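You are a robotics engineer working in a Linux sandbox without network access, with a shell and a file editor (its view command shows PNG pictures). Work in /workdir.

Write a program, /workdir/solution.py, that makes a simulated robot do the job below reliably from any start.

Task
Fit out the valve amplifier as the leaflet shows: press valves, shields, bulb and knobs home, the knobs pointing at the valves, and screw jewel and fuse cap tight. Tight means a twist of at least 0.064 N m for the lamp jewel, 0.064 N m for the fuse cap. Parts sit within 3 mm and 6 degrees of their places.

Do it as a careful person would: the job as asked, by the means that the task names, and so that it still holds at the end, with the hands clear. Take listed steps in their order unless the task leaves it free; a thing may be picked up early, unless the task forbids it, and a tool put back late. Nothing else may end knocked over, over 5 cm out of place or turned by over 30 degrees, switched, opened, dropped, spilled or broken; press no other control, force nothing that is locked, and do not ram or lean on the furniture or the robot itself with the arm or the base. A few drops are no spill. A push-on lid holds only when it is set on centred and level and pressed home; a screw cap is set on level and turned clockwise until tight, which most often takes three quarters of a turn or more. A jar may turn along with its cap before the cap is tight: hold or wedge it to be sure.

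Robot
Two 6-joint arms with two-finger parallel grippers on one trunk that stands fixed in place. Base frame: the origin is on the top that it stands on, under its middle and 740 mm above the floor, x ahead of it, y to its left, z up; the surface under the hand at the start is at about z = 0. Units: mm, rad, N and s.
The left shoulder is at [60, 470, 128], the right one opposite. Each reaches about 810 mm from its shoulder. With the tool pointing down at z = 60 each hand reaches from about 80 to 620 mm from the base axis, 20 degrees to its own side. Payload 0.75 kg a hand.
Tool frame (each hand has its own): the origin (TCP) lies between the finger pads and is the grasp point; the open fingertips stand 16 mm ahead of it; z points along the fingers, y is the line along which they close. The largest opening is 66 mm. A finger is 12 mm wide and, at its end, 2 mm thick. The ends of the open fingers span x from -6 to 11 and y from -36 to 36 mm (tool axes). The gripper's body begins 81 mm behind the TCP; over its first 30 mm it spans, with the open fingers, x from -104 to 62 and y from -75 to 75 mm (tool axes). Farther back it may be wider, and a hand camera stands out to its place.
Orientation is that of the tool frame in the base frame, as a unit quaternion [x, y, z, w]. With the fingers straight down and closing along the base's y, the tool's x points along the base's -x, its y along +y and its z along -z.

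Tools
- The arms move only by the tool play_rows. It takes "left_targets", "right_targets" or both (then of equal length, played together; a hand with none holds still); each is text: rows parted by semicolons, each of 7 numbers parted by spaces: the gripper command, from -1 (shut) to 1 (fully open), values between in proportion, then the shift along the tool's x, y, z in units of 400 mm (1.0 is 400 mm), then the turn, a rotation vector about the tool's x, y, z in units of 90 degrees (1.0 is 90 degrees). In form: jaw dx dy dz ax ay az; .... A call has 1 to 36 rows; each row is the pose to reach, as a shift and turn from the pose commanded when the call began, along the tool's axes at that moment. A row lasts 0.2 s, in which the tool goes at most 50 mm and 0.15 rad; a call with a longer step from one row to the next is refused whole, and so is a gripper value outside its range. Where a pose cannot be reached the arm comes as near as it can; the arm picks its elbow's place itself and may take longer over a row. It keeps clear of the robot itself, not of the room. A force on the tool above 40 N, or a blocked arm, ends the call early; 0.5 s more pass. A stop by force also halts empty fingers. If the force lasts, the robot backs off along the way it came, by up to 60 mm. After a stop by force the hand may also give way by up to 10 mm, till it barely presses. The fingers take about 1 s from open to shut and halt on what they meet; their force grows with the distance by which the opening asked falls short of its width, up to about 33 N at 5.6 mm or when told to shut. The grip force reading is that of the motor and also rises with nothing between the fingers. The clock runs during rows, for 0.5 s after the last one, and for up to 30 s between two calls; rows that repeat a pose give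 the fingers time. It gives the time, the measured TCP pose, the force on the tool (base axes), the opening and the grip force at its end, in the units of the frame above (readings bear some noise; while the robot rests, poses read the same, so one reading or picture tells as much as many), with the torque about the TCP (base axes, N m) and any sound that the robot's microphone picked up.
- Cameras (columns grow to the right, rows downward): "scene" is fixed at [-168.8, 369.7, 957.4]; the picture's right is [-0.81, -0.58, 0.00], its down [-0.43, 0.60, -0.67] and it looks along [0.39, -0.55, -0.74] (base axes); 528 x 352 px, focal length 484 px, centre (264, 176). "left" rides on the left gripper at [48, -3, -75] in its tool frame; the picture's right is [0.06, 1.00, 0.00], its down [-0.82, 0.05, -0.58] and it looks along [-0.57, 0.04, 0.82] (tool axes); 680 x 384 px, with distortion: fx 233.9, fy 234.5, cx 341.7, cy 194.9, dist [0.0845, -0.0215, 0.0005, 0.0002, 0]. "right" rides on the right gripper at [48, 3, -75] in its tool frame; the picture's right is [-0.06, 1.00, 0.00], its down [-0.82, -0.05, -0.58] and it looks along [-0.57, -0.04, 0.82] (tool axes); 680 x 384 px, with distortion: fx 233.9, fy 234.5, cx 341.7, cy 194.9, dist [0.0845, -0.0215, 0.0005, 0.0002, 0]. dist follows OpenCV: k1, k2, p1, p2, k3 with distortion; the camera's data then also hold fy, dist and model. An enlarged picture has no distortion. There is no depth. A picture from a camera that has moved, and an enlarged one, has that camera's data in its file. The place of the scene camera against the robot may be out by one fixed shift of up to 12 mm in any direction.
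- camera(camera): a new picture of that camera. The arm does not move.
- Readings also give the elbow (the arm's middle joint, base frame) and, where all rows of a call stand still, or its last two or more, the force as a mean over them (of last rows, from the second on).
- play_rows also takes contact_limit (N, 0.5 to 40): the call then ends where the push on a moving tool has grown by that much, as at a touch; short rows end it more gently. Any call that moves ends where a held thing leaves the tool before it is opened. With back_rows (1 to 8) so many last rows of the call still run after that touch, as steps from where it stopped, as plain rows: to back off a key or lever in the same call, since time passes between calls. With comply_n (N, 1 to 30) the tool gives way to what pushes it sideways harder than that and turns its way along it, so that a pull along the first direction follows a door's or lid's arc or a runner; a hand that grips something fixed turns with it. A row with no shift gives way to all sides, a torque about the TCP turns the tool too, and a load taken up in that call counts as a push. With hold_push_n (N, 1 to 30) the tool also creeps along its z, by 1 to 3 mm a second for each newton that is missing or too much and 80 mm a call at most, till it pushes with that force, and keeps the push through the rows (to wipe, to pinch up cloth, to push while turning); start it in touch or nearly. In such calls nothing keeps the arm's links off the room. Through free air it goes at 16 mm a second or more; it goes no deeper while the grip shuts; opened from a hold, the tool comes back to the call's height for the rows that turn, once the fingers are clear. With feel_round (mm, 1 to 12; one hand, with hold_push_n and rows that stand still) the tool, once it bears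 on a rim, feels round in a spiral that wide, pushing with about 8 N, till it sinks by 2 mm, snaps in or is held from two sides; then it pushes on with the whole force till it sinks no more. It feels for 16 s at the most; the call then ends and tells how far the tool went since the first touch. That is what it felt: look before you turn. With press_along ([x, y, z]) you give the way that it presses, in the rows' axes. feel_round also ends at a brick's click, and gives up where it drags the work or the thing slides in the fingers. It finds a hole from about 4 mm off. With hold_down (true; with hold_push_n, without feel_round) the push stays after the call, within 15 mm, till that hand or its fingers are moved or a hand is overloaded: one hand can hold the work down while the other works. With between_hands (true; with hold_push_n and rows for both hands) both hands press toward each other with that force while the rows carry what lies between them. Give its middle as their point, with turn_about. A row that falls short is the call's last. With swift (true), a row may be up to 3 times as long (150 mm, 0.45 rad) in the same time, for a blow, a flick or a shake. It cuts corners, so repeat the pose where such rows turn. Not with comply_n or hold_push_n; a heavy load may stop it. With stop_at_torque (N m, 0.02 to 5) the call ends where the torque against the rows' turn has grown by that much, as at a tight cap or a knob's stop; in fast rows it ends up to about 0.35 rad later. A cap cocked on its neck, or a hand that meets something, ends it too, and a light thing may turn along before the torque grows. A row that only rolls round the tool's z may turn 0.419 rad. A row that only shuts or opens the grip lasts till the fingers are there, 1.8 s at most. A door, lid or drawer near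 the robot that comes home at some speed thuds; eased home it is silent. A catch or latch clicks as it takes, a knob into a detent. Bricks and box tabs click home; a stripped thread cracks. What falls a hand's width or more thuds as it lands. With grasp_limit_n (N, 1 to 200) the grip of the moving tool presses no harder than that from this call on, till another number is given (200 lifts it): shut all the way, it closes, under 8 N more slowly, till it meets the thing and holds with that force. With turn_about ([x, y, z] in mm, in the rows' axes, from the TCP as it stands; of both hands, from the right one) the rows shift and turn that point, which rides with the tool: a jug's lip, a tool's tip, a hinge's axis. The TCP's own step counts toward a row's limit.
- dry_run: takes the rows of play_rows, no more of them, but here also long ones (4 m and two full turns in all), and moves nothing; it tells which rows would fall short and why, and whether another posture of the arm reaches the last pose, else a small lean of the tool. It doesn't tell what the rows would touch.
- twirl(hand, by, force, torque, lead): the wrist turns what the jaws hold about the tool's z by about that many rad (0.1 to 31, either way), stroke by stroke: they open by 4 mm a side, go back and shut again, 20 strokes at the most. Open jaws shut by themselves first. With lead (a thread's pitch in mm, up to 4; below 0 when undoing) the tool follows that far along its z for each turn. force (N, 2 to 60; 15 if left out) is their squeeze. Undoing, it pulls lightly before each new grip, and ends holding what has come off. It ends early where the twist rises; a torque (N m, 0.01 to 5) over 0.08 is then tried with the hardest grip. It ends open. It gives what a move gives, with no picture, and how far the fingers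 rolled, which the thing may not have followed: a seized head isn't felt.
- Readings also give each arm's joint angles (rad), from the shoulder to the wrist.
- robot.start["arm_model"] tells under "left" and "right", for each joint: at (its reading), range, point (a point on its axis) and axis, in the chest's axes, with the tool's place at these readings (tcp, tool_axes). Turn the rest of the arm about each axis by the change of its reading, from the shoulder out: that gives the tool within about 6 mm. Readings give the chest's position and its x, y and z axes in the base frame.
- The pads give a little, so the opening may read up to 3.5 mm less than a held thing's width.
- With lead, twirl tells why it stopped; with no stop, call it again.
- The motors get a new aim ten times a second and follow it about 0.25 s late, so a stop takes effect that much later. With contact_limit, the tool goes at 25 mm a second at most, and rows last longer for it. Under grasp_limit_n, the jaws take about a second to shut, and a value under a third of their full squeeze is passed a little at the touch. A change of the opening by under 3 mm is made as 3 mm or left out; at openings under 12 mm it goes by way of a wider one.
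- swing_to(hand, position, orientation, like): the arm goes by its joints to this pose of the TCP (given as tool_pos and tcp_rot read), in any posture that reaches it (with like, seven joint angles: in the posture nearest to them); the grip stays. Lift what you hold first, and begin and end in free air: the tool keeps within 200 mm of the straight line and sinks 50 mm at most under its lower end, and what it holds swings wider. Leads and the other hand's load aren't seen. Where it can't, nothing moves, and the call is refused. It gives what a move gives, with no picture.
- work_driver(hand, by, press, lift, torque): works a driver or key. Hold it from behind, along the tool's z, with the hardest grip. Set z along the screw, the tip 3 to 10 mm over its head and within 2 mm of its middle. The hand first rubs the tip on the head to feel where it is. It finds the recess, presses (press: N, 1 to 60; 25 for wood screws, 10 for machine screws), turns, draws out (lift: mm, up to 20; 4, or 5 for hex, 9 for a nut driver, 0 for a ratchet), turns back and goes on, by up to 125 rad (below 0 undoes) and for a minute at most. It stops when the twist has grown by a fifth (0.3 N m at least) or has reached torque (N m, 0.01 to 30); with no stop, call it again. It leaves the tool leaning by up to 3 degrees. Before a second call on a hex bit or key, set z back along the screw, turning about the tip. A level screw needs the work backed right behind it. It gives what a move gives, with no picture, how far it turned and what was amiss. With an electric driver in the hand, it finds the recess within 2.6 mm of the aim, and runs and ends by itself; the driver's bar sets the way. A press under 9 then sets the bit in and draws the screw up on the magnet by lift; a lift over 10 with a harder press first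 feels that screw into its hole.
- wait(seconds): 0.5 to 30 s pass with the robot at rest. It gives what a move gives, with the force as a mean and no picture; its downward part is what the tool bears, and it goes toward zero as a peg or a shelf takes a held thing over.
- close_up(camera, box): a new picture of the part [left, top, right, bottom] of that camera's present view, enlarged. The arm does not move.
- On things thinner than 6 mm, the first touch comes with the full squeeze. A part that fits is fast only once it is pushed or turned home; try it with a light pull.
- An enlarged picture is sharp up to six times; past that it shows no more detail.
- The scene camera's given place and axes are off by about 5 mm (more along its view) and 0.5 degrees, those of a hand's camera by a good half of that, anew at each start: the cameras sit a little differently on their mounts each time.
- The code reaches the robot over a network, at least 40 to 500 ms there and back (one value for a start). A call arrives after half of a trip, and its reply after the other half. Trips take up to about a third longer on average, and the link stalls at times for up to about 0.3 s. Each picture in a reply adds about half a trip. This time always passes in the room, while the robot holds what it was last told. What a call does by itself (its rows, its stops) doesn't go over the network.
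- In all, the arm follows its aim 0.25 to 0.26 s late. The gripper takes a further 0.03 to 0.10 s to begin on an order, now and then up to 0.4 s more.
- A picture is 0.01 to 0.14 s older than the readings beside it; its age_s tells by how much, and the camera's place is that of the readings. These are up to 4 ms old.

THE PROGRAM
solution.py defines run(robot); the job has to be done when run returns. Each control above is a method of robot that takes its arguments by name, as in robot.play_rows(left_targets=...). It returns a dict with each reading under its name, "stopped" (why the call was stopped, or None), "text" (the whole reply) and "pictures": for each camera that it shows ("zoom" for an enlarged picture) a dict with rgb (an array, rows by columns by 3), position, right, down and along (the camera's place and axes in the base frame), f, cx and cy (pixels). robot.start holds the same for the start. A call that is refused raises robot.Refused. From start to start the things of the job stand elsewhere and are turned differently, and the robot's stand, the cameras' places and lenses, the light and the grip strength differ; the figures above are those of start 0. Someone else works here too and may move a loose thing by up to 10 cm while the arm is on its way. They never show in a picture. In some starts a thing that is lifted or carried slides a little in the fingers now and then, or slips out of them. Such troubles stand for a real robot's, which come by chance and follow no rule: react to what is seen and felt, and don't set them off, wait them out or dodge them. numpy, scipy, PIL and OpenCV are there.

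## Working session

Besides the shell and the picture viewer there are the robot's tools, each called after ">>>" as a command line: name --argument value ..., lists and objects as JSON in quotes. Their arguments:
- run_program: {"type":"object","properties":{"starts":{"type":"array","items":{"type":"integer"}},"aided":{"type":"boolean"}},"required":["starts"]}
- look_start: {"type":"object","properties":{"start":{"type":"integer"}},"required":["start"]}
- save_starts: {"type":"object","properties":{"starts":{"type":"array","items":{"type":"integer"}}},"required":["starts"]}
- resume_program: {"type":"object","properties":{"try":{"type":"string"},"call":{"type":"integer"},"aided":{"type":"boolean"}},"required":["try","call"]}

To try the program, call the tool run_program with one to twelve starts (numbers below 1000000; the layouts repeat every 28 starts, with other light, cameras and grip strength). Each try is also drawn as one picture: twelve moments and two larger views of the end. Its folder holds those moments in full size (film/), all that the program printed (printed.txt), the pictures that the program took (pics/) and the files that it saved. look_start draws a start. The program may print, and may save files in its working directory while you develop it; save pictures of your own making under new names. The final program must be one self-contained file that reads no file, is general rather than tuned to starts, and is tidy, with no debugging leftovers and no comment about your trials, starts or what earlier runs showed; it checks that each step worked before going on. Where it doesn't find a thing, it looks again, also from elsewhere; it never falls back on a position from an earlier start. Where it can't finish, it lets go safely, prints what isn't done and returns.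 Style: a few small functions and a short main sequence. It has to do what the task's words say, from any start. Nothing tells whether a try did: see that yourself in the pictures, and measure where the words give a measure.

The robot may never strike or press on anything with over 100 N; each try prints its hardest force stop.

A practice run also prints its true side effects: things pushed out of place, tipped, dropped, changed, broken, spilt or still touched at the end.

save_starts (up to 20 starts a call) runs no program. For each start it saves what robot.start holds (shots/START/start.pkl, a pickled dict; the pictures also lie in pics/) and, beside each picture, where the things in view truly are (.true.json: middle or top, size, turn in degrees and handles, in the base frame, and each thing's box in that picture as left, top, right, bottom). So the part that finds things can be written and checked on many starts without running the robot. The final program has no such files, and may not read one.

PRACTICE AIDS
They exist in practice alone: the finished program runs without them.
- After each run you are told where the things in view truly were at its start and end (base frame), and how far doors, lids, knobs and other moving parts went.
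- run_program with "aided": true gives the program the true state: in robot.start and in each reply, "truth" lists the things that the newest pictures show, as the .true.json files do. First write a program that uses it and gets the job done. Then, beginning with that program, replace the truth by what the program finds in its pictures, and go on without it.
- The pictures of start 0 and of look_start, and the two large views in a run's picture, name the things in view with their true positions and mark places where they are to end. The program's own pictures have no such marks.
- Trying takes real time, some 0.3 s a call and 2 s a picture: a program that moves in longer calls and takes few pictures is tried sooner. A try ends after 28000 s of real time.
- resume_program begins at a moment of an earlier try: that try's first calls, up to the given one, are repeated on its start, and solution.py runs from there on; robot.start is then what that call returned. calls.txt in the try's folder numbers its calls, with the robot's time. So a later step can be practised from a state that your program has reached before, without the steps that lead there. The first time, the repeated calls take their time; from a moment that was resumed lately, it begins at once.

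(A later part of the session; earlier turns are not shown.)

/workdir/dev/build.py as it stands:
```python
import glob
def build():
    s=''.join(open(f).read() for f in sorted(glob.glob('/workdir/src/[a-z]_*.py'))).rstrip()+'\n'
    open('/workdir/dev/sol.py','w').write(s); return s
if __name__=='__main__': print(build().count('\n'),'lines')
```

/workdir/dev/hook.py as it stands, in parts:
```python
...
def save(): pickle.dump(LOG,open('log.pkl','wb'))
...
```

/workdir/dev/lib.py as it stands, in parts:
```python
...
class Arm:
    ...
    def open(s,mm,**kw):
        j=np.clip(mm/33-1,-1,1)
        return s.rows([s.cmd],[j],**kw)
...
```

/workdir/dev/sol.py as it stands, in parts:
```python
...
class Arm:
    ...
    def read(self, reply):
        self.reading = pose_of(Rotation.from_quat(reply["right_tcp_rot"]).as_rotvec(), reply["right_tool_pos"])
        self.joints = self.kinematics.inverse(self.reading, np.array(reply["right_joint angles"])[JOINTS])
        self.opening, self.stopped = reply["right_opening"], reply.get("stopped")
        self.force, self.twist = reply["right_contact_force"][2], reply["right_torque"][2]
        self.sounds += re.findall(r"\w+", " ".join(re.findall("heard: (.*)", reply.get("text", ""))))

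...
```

```bash
cd /workdir && cp dev/sol.py solution.py; grep -v -E " (take|hover|lead|lookout) " runs/051_start27/trace.txt | sed 's/  */ /g' | cut -c1-130 | head -150
```

```text
== 13
 grip 0 err [ 1.1 -0.1 0.3] o 10.4
 took, opening 10.4 held [ 3.4 0. 24.8] grasp [-193. -34. -39. 59. 0.] yaw 0 head 59
 seat [ 0. -0. 0. -0.2 -0.1] tip [ 3.5 -0.1 24.8] opening 10.4 TRUE 0.2,0.4,0.7/0
 FEEL [-56.2 128.1 2.4 -1.6 1.1]
 led in
 624 press z 2.2 yaw -0 err 0.5 0.5 2.9 0.1 0.1 push 0 F [-1 0 15] T 0.01 o 10.4
 625 heard: snap
 625 press z 1.2 yaw 0 err 0.5 0.0 1.9 0.3 0.1 push 15 F [-2 -2 25] T -0.01 o 10.4
 626 letgo z 1.2 yaw 0 err 0.4 0.1 1.9 0.2 -0.0 push 0 F [ 1 1 10] T -0.01 o 10.4
 628 letgo z 34.3 yaw 0 err 0.4 -0.2 -1.2 0.3 -0.0 push 0 F [ 0 0 -4] T 0.00 o 19.4
 pic3 check like 0.94 crisp 1.00 at [-56.6 127.8 3.4] head 1 tilt 0.0
 pic3 check like 0.94 crisp 1.00 at [-56.6 127.8 3.4] head 1 tilt 0.0
 pic3 check like 0.94 crisp 1.00 at [-56.6 127.8 3.4] head 1 tilt 0.0
== 14
 grip 0 err [ 0.2 -1.3 -1.9] o 10.4
 took, opening 10.4 held [ 2.8 0. 22.6] grasp [-210. 21. -39. 15. 0.] yaw 0 head 15
 seat [ 0. 0. -0. -0.4 -0. ] tip [ 2.6 -0.1 22.6] opening 10.4 TRUE -0.8,0.1,0.4/0
 FEEL [-55.1 84.3 2.7 7.7 0.2]
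 led in
 655 press z 2.5 yaw 8 err 0.2 0.4 2.9 0.0 0.2 push 0 F [ 1 0 13] T 0.03 o 10.4
 656 heard: snap
 656 press z 1.6 yaw 8 err 0.2 -0.2 2.0 -0.1 0.0 push 15 F [ 0 -1 22] T 0.01 o 10.4
 657 letgo z 1.6 yaw 8 err 0.3 -0.2 2.0 -0.1 0.0 push 0 F [-1 -1 10] T 0.01 o 10.4
 659 letgo z 34.5 yaw 8 err 1.3 1.6 0.9 -0.1 -0.2 push 0 F [ 0 1 -3] T 0.02 o 19.4
 pic7 check like 0.35 crisp 0.57 at [-56.4 83.7 3.4] head -6 tilt 0.0
 pic7 check like 0.94 crisp 0.99 at [-56.4 83.7 3.4] head 8 tilt 0.0
 pic7 check like 0.94 crisp 0.99 at [-56.4 83.7 3.4] head 8 tilt 0.0
 661 check z 122.7 yaw 8 err -0.5 -0.2 -1.3 0.0 0.1 push 0 F [ 0 -1 -3] T 0.01 o 19.4
 662 check z 123.3 yaw -0 err -0.4 0.3 -0.7 0.1 0.1 push 0 F [3 5 2] T 0.01 o 19.4
 663 check z 37.7 yaw -0 err -0.5 -0.5 -0.7 0.0 -0.2 push 0 F [1 0 3] T 0.00 o 19.4
 664 check z 23.8 yaw -0 err -0.7 -0.4 0.4 0.1 -0.1 push 0 F [0 0 1] T 0.00 o 19.4
 665 check z 13.3 yaw -0 err -0.9 -1.0 -0.1 0.1 -0.1 push 0 F [0 0 2] T 0.03 o 19.4
 666 check z 3.1 yaw -0 err -0.4 -0.2 -0.3 0.0 -0.1 push 0 F [1 0 2] T -0.03 o 19.4
TROUBLE knob: it does not point at the valves
 668 heard: pop
 668 down z 125.4 yaw -0 err 0.0 -0.1 1.4 0.2 0.1 push 0 F [ 0 0 -2] T 0.01 o 10.4
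 670 down z 124.7 yaw 15 err 0.4 -1.1 0.7 -0.0 -0.1 push 0 F [2 3 1] T -0.01 o 10.4
 671 down z -11.5 yaw 15 err -0.4 -0.6 0.0 0.1 0.2 push 0 F [1 0 2] T -0.03 o 10.4
 672 down z -23.2 yaw 15 err -0.2 0.8 0.3 0.1 0.2 push 0 F [1 0 2] T -0.04 o 10.4
 673 down z -31.8 yaw 15 err -0.2 0.7 -0.3 0.1 0.2 push 0 F [0 0 2] T 0.00 o 10.4
 674 press z -33.0 yaw 15 err -0.1 0.5 0.0 0.1 0.2 push 0 F [0 1 3] T 0.00 o 10.4
 675 press z -34.2 yaw 15 err -0.2 0.1 0.3 0.2 0.2 push 0 F [0 0 2] T -0.03 o 10.4
 676 press z -35.4 yaw 15 err -0.6 0.2 0.6 0.2 0.0 push 0 F [1 0 2] T -0.01 o 10.4
 677 press z -36.3 yaw 15 err -0.1 0.6 1.2 0.2 0.1 push 0 F [0 1 2] T -0.04 o 10.4
 678 press z -37.4 yaw 15 err -0.1 0.6 1.6 0.2 0.2 push 0 F [0 0 3] T -0.06 o 10.4
 679 press z -39.4 yaw 15 err -0.4 0.2 1.1 0.2 0.2 push 0 F [1 1 2] T 0.00 o 10.4
 680 press z -40.8 yaw 15 err -0.2 0.3 1.2 0.2 0.0 push 0 F [-1 1 2] T -0.04 o 10.4
 681 press z -41.7 yaw 15 err -0.1 0.7 1.8 0.2 0.0 push 0 F [0 0 2] T 0.00 o 10.4
 682 press z -43.8 yaw 15 err -0.0 0.7 1.2 0.2 0.2 push 0 F [1 1 2] T -0.02 o 10.4
 683 press z -45.0 yaw 15 err -0.1 0.9 1.5 0.2 0.1 push 0 F [1 0 2] T -0.02 o 10.4
 684 press z -46.0 yaw 15 err 0.1 0.9 2.0 0.2 0.2 push 0 F [0 0 2] T -0.04 o 10.4
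 685 press z -48.3 yaw 15 err -0.2 0.7 1.2 0.2 0.2 push 0 F [1 0 2] T -0.01 o 10.4
 686 press z -50.0 yaw 15 err -0.0 0.6 1.0 0.2 0.2 push 0 F [1 0 2] T -0.01 o 10.4
 687 press z -50.6 yaw 15 err 0.2 0.7 1.9 0.2 0.2 push 0 F [ 0 0 10] T 0.00 o 10.4
 689 letgo z -18.8 yaw 15 err 0.1 1.2 -0.4 -0.1 -0.2 push 0 F [ 0 0 -4] T 0.00 o 19.4
 690 letgo z 125.2 yaw 15 err -1.7 0.8 1.2 0.1 -0.2 push 0 F [ 0 0 -2] T -0.02 o 19.4
 691 letgo z 126.0 yaw 15 err -1.6 0.6 2.0 0.1 -0.2 push 0 F [ 1 0 -3] T 0.00 o 19.4
 survey [('kn', -209, -90), ('kn', -126, -69), ('kn', -105, 62), ('kn', -139, 151)]
 grip 0 err [-0.5 -0.6 -0.8] o 10.4
 took, opening 10.4 held [ 2.4 0. 23.7] grasp [-208. -89. -39. 16. 0.] yaw 0 head 16
 seat [ 0. 0. -0. -0.3 0.2] tip [ 2.1 -0.1 23.7] opening 10.4 TRUE -1.0,0.1,0.9/0
 FEEL [-55.1 83.7 1.9 -0.2 -0.5]
 led in
 718 press z 2.0 yaw -0 err -0.0 0.1 3.0 -0.1 0.2 push 0 F [ 0 -2 12] T 0.01 o 10.4
 719 heard: snap
 719 press z 1.0 yaw -1 err 0.2 -0.2 2.0 -0.3 0.3 push 12 F [ 1 -1 24] T 0.00 o 10.4
 720 letgo z 1.0 yaw -1 err 0.2 -0.2 2.0 -0.4 0.3 push 0 F [-1 -3 10] T -0.01 o 10.4
 722 letgo z 36.1 yaw -0 err -0.3 0.7 2.0 -0.1 0.1 push 0 F [ 1 0 -4] T -0.02 o 19.4
 pic12 check like 0.94 crisp 0.99 at [-56.4 83.7 3.4] head -0 tilt 0.0
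 pic12 check like 0.94 crisp 0.99 at [-56.4 83.7 3.4] head -0 tilt 0.0
 pic12 check like 0.94 crisp 0.99 at [-56.4 83.7 3.4] head -0 tilt 0.0
== 15
 grip 0 err [-0.2 -1.2 0. ] o 10.4
 took, opening 10.4 held [ 4.8 0. 25.1] grasp [-125. -68. -38. 16. 10.] yaw 0 head 15
 seat [ 0. 0. -0. -0.3 10.1] tip [ 4.9 -0.1 25.1] opening 10.4 TRUE -1.4,0.3,0.8/0
 FEEL [-54.7 39.7 2.7 -8.3 10.1]
 led in
 749 heard: snap
 749 press z 1.1 yaw -8 err 0.3 -0.3 0.5 0.1 0.0 push 8 F [-3 -3 20] T 0.02 o 10.4
 750 letgo z 1.1 yaw -8 err 0.3 -0.4 0.5 0.2 0.0 push 0 F [-3 -4 10] T 0.02 o 10.4
 752 letgo z 38.1 yaw -8 err -0.4 0.4 0.8 0.4 -0.1 push 0 F [ 1 0 -3] T 0.00 o 19.4
 pic16 check like 0.92 crisp 0.98 at [-56.4 39.9 3.4] head -8 tilt 0.0
 pic16 check like 0.92 crisp 0.98 at [-56.4 39.9 3.4] head -8 tilt 0.0
 pic16 check like 0.37 crisp 0.61 at [-56.5 39.9 3.4] head 0 tilt 0.0
 754 check z 124.7 yaw -8 err -0.8 -0.6 0.7 0.3 -0.1 push 0 F [ 0 0 -4] T 0.02 o 19.4
 755 check z 124.8 yaw -1 err -1.1 -0.1 0.8 -0.2 -0.0 push 0 F [4 6 1] T -0.03 o 19.4
 756 check z 39.0 yaw -0 err -1.4 -0.4 0.6 -0.0 -0.0 push 0 F [0 2 2] T -0.02 o 19.4
 757 check z 23.3 yaw -0 err -0.7 0.3 -0.1 0.1 -0.0 push 0 F [1 0 2] T -0.01 o 19.4
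 758 check z 13.0 yaw -0 err 0.7 0.5 -0.4 -0.0 -0.0 push 0 F [0 1 2] T -0.05 o 19.4
 759 check z 3.4 yaw -1 err 0.7 0.3 -0.0 -0.3 0.1 push 0 F [0 1 2] T -0.03 o 19.4
TROUBLE knob: it does not point at the valves
 761 heard: pop
 761 down z 122.3 yaw -0 err 0.8 -0.0 -1.7 0.1 0.1 push 0 F [-1 0 -3] T 0.03 o 10.6
 763 down z 123.0 yaw 15 err -0.4 -0.3 -1.0 -0.4 -0.1 push 0 F [2 3 1] T 0.01 o 10.6
 764 down z -10.8 yaw 15 err -1.3 -0.6 0.7 -0.4 -0.1 push 0 F [1 1 2] T -0.05 o 10.6
 765 down z -23.9 yaw 16 err -0.8 0.2 -0.4 0.2 -0.1 push 0 F [0 1 2] T -0.06 o 10.6
 766 down z -30.9 yaw 16 err 0.5 0.4 0.6 0.0 -0.1 push 0 F [0 0 3] T -0.03 o 10.6
 767 press z -32.4 yaw 15 err 0.2 -0.8 0.6 -0.1 -0.1 push 0 F [0 0 2] T -0.05 o 10.4
 768 press z -33.5 yaw 15 err 0.5 -0.4 1.0 -0.1 -0.1 push 0 F [0 0 2] T -0.02 o 10.4
 769 press z -35.7 yaw 15 err 0.4 -0.7 0.3 -0.3 -0.1 push 0 F [0 0 2] T -0.02 o 10.4
 770 press z -37.8 yaw 15 err 0.7 -0.0 -0.3 -0.3 -0.1 push 0 F [1 0 2] T 0.00 o 10.4
 771 press z -38.7 yaw 15 err 0.6 0.5 0.3 -0.2 -0.1 push 0 F [0 1 2] T -0.06 o 10.4
 772 press z -40.8 yaw 15 err 0.6 0.3 -0.3 -0.3 -0.1 push 0 F [0 1 2] T -0.02 o 10.4
 773 press z -42.4 yaw 15 err 0.9 0.9 -0.4 -0.3 -0.1 push 0 F [0 0 3] T -0.04 o 10.4
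 774 press z -43.9 yaw 15 err 0.9 -0.0 -0.4 -0.3 -0.1 push 0 F [0 0 2] T -0.06 o 10.4
 775 press z -45.5 yaw 15 err 0.6 -0.0 -0.5 -0.2 -0.1 push 0 F [0 1 2] T -0.05 o 10.4
 776 press z -46.6 yaw 15 err 0.8 0.4 -0.1 -0.1 -0.1 push 0 F [-1 1 3] T -0.05 o 10.4
 777 press z -48.7 yaw 15 err 0.5 -0.4 -0.7 -0.2 -0.1 push 0 F [0 0 2] T -0.07 o 10.4
 778 press z -49.8 yaw 15 err 0.9 0.3 -0.3 -0.2 -0.1 push 0 F [0 1 1] T -0.07 o 10.4
 779 press z -50.1 yaw 15 err 1.0 0.4 0.9 -0.2 -0.0 push 0 F [-1 -1 12] T -0.06 o 10.4
 781 letgo z -15.5 yaw 16 err 0.7 0.0 -1.2 0.4 -0.1 push 0 F [ 0 0 -4] T 0.05 o 19.4
 782 letgo z 121.5 yaw 15 err -1.7 0.6 -2.5 -0.3 -0.1 push 0 F [ 0 0 -3] T 0.03 o 19.4
 783 letgo z 122.2 yaw 15 err -2.0 1.1 -1.8 -0.3 0.1 push 0 F [ 1 0 -3] T 0.00 o 19.4
 survey [('kn', -209, -61), ('kn', -106, 62), ('kn', -139, 151)]
 grip 0 err [-0.5 0.1 -1.7] o 10.4
 took, opening 10.4 held [ 2.5 0. 22.8] grasp [-209. -60. -39. 10. 0.] yaw 0 head 10
 seat [ 0. 0. -0. -0.1 -0.1] tip [ 3.5 -0.1 22.7] opening 10.4 TRUE -0.0,0.3,0.3/3
 FEEL [-55.6 40. 2.9 -0.6 -0.2]
 led in
 810 press z 2.6 yaw 0 err -0.1 0.1 2.7 0.4 0.1 push 0 F [-2 -1 13] T 0.02 o 10.4
 811 heard: snap
 811 press z 1.6 yaw 0 err -0.1 -0.1 1.7 0.4 -0.0 push 13 F [-1 -1 20] T 0.03 o 10.4
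 812 letgo z 1.5 yaw 0 err -0.0 -0.1 1.6 0.4 -0.0 push 0 F [-2 -3 12] T 0.07 o 10.4
 814 letgo z 34.0 yaw 0 err 2.0 1.5 -0.1 0.1 0.2 push 0 F [ 0 0 -3] T -0.01 o 19.4
 pic21 check like 0.93 crisp 0.99 at [-56.5 39.8 3.4] head 1 tilt 0.0
 pic21 check like 0.93 crisp 0.99 at [-56.5 39.8 3.4] head 1 tilt 0.0
 pic21 check like 0.93 crisp 0.99 at [-56.5 39.8 3.4] head 1 tilt 0.0
== 16
 grip 0 err [ 0.2 -0.3 -1.9] o 10.4
 took, opening 10.4 held [ 3.4 0. 22.6] grasp [-140. 149. -39. -38. 0.] yaw 0 head -38
 seat [ 0. 0. -0. -0. -0.] tip [ 3.5 -0.1 22.6] opening 10.4 TRUE 0.2,0.6,-0.0/0
 FEEL [-55.9 -3.9 2.8 -0.3 0.3]
 led in
 841 press z 2.6 yaw -0 err 0.1 0.1 2.8 -0.2 0.2 push 0 F [ 0 -2 14] T 0.03 o 10.4
 842 heard: snap
 842 press z 1.6 yaw -0 err 0.1 -0.2 1.8 -0.2 0.1 push 15 F [ 0 -1 26] T 0.02 o 10.4
 843 letgo z 1.7 yaw -0 err 0.1 -0.2 1.9 -0.2 0.1 push 0 F [-4 -5 14] T 0.00 o 10.4
 845 letgo z 32.9 yaw -0 err 0.9 1.8 -1.0 -0.2 -0.0 push 0 F [ 0 0 -3] T -0.01 o 19.4
 pic25 check like 0.96 crisp 0.99 at [-56.3 -4.1 3.4] head -0 tilt 0.0
 pic25 check like 0.96 crisp 0.99 at [-56.3 -4.1 3.4] head -0 tilt 0.0
 pic25 check like 0.96 crisp 0.99 at [-56.3 -4.1 3.4] head -0 tilt 0.0
== 17
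 grip 0 err [-0.1 -0.9 -0.8] o 10.4
 took, opening 10.4 held [ 5.1 0. 24.2] grasp [-106. 61. -38. -8. 10.] yaw 0 head -18
 seat [ 0. 0. -0. 0.3 10. ] tip [ 6. 0. 24.1] opening 10.4 TRUE -0.6,0.4,0.7/1
 FEEL [-68.7 -46.1 10.6 0. 10.1]
 MISS
 seat [ 0. 0. -0. 0.1 10. ] tip [ 5.9 -0. 24.1] opening 10.4 TRUE -0.1,-0.1,0.3/1
 FEEL [-55.2 -47.8 2.7 0. 10. ]
```

```bash
cd /workdir && cp -r src old/src_051 && ls view | head -50; ls runs | head -8; ls runs/001*/pics runs/002*/pics 2>/dev/null | grep png | head -40 | tr '\n' ' '
```

```text
a.png
b.png
c.png
d.png
e.png
f0.png
f1.png
f2.png
m_right_0.png
m_right_1.png
m_scene_0.png
m_scene_1.png
o16.png
o18.png
o29.png
o8.png
002_start1
003_start0
004_start0
005_start0
005_start1
005_start10
005_start11
005_start2
000_left.png 000_right.png 000_scene.png 
```

```bash
cd /workdir && cat > dev/x_leaf.py <<'E'
from PIL import Image
def run(robot):
    for k,box in enumerate(([215,20,395,140],[215,80,395,200],[150,20,330,140],[150,80,330,200])):
        pass
E
ls runs/002_start1 runs/003_start0 runs/003_start0/pics runs/004_start0/pics | head -70 | tr '\n' ' '; ls -d runs/00[0-1]* ; ls *.png *.md 2>/dev/null
```

```text
runs/002_start1: pics  runs/003_start0: calls.txt film film.png pics printed.txt solution.py  runs/003_start0/pics: 000_left.json 000_left.png 000_right.json 000_right.png 000_scene.json 000_scene.png 001_zoom.json 001_zoom.png 002_zoom.json 002_zoom.png 003_zoom.json 003_zoom.png 004_zoom.json 004_zoom.png 005_zoom.json 005_zoom.png 006_zoom.json 006_zoom.png 007_zoom.json 007_zoom.png 008_zoom.json 008_zoom.png 009_zoom.json 009_zoom.png 010_zoom.json 010_zoom.png 011_zoom.json 011_zoom.png 013_right.json 013_right.png  runs/004_start0/pics: 000_left.json 000_left.png 000_right.json 000_right.png 000_scene.json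 000_scene.png 002_right.json 002_right.png 003_zoom.json 003_zoom.png 004_zoom.json 004_zoom.png 005_zoom.json 005_zoom.png 007_right.json 007_right.png 008_zoom.json 008_zoom.png 011_right.json 011_right.png 012_zoom.json 012_zoom.png 014_right.json 014_right.png 015_zoom.json 015_zoom.png ls: cannot access 'runs/00[0-1]*': No such file or directory
```

```bash
cd /workdir && rm dev/x_leaf.py && python - <<'E'
from PIL import Image, ImageDraw
import glob
fs=sorted(glob.glob('runs/003_start0/pics/*_zoom.png'))+sorted(glob.glob('runs/004_start0/pics/*_zoom.png'))[:9]
W,H=320,200
o=Image.new('RGB',(4*W,5*H))
for k,f in enumerate(fs[:20]):
    i=Image.open(f).convert('RGB').resize((W,H)); ImageDraw.Draw(i).text((2,2),f[5:8]+f[-13:-9],fill='red'); o.paste(i,(k%4*W,k//4*H))
o.save('view/a.png')
E
```

```text
(no output)
```

View /workdir/view/a.png

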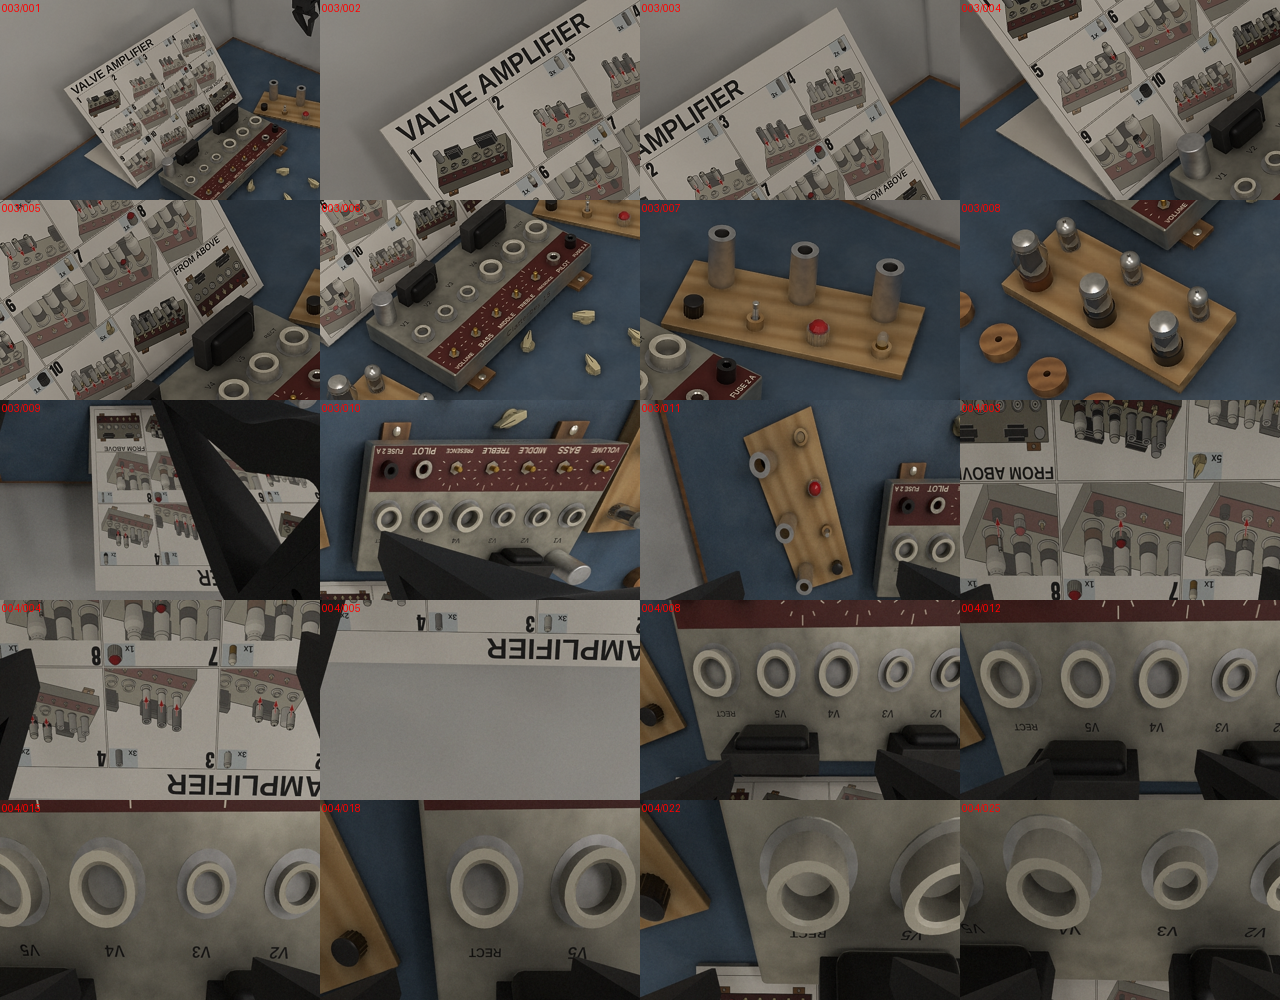

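```bash
cd /workdir && python dev/build.py && cp dev/sol.py solution.py && cp solution.py old/solution_052.py && python - <<'E'
import ast,re
s=open('solution.py').read(); t=ast.parse(s)
names=[n.name for n in ast.walk(t) if isinstance(n,(ast.FunctionDef,ast.ClassDef))]+[x.id for n in t.body if isinstance(n,ast.Assign) for x in ast.walk(n.targets[0]) if isinstance(x,ast.Name)]
print([n for n in names if len(re.findall(r'\b'+n+r'\b',s))<2 and not n.startswith('__')])
print(max(map(len,s.splitlines())), re.findall(r'open\(|pickle|truth|print\(',s))
E
```

```text
1173 lines
[]
120 ['print(', 'print(']
```

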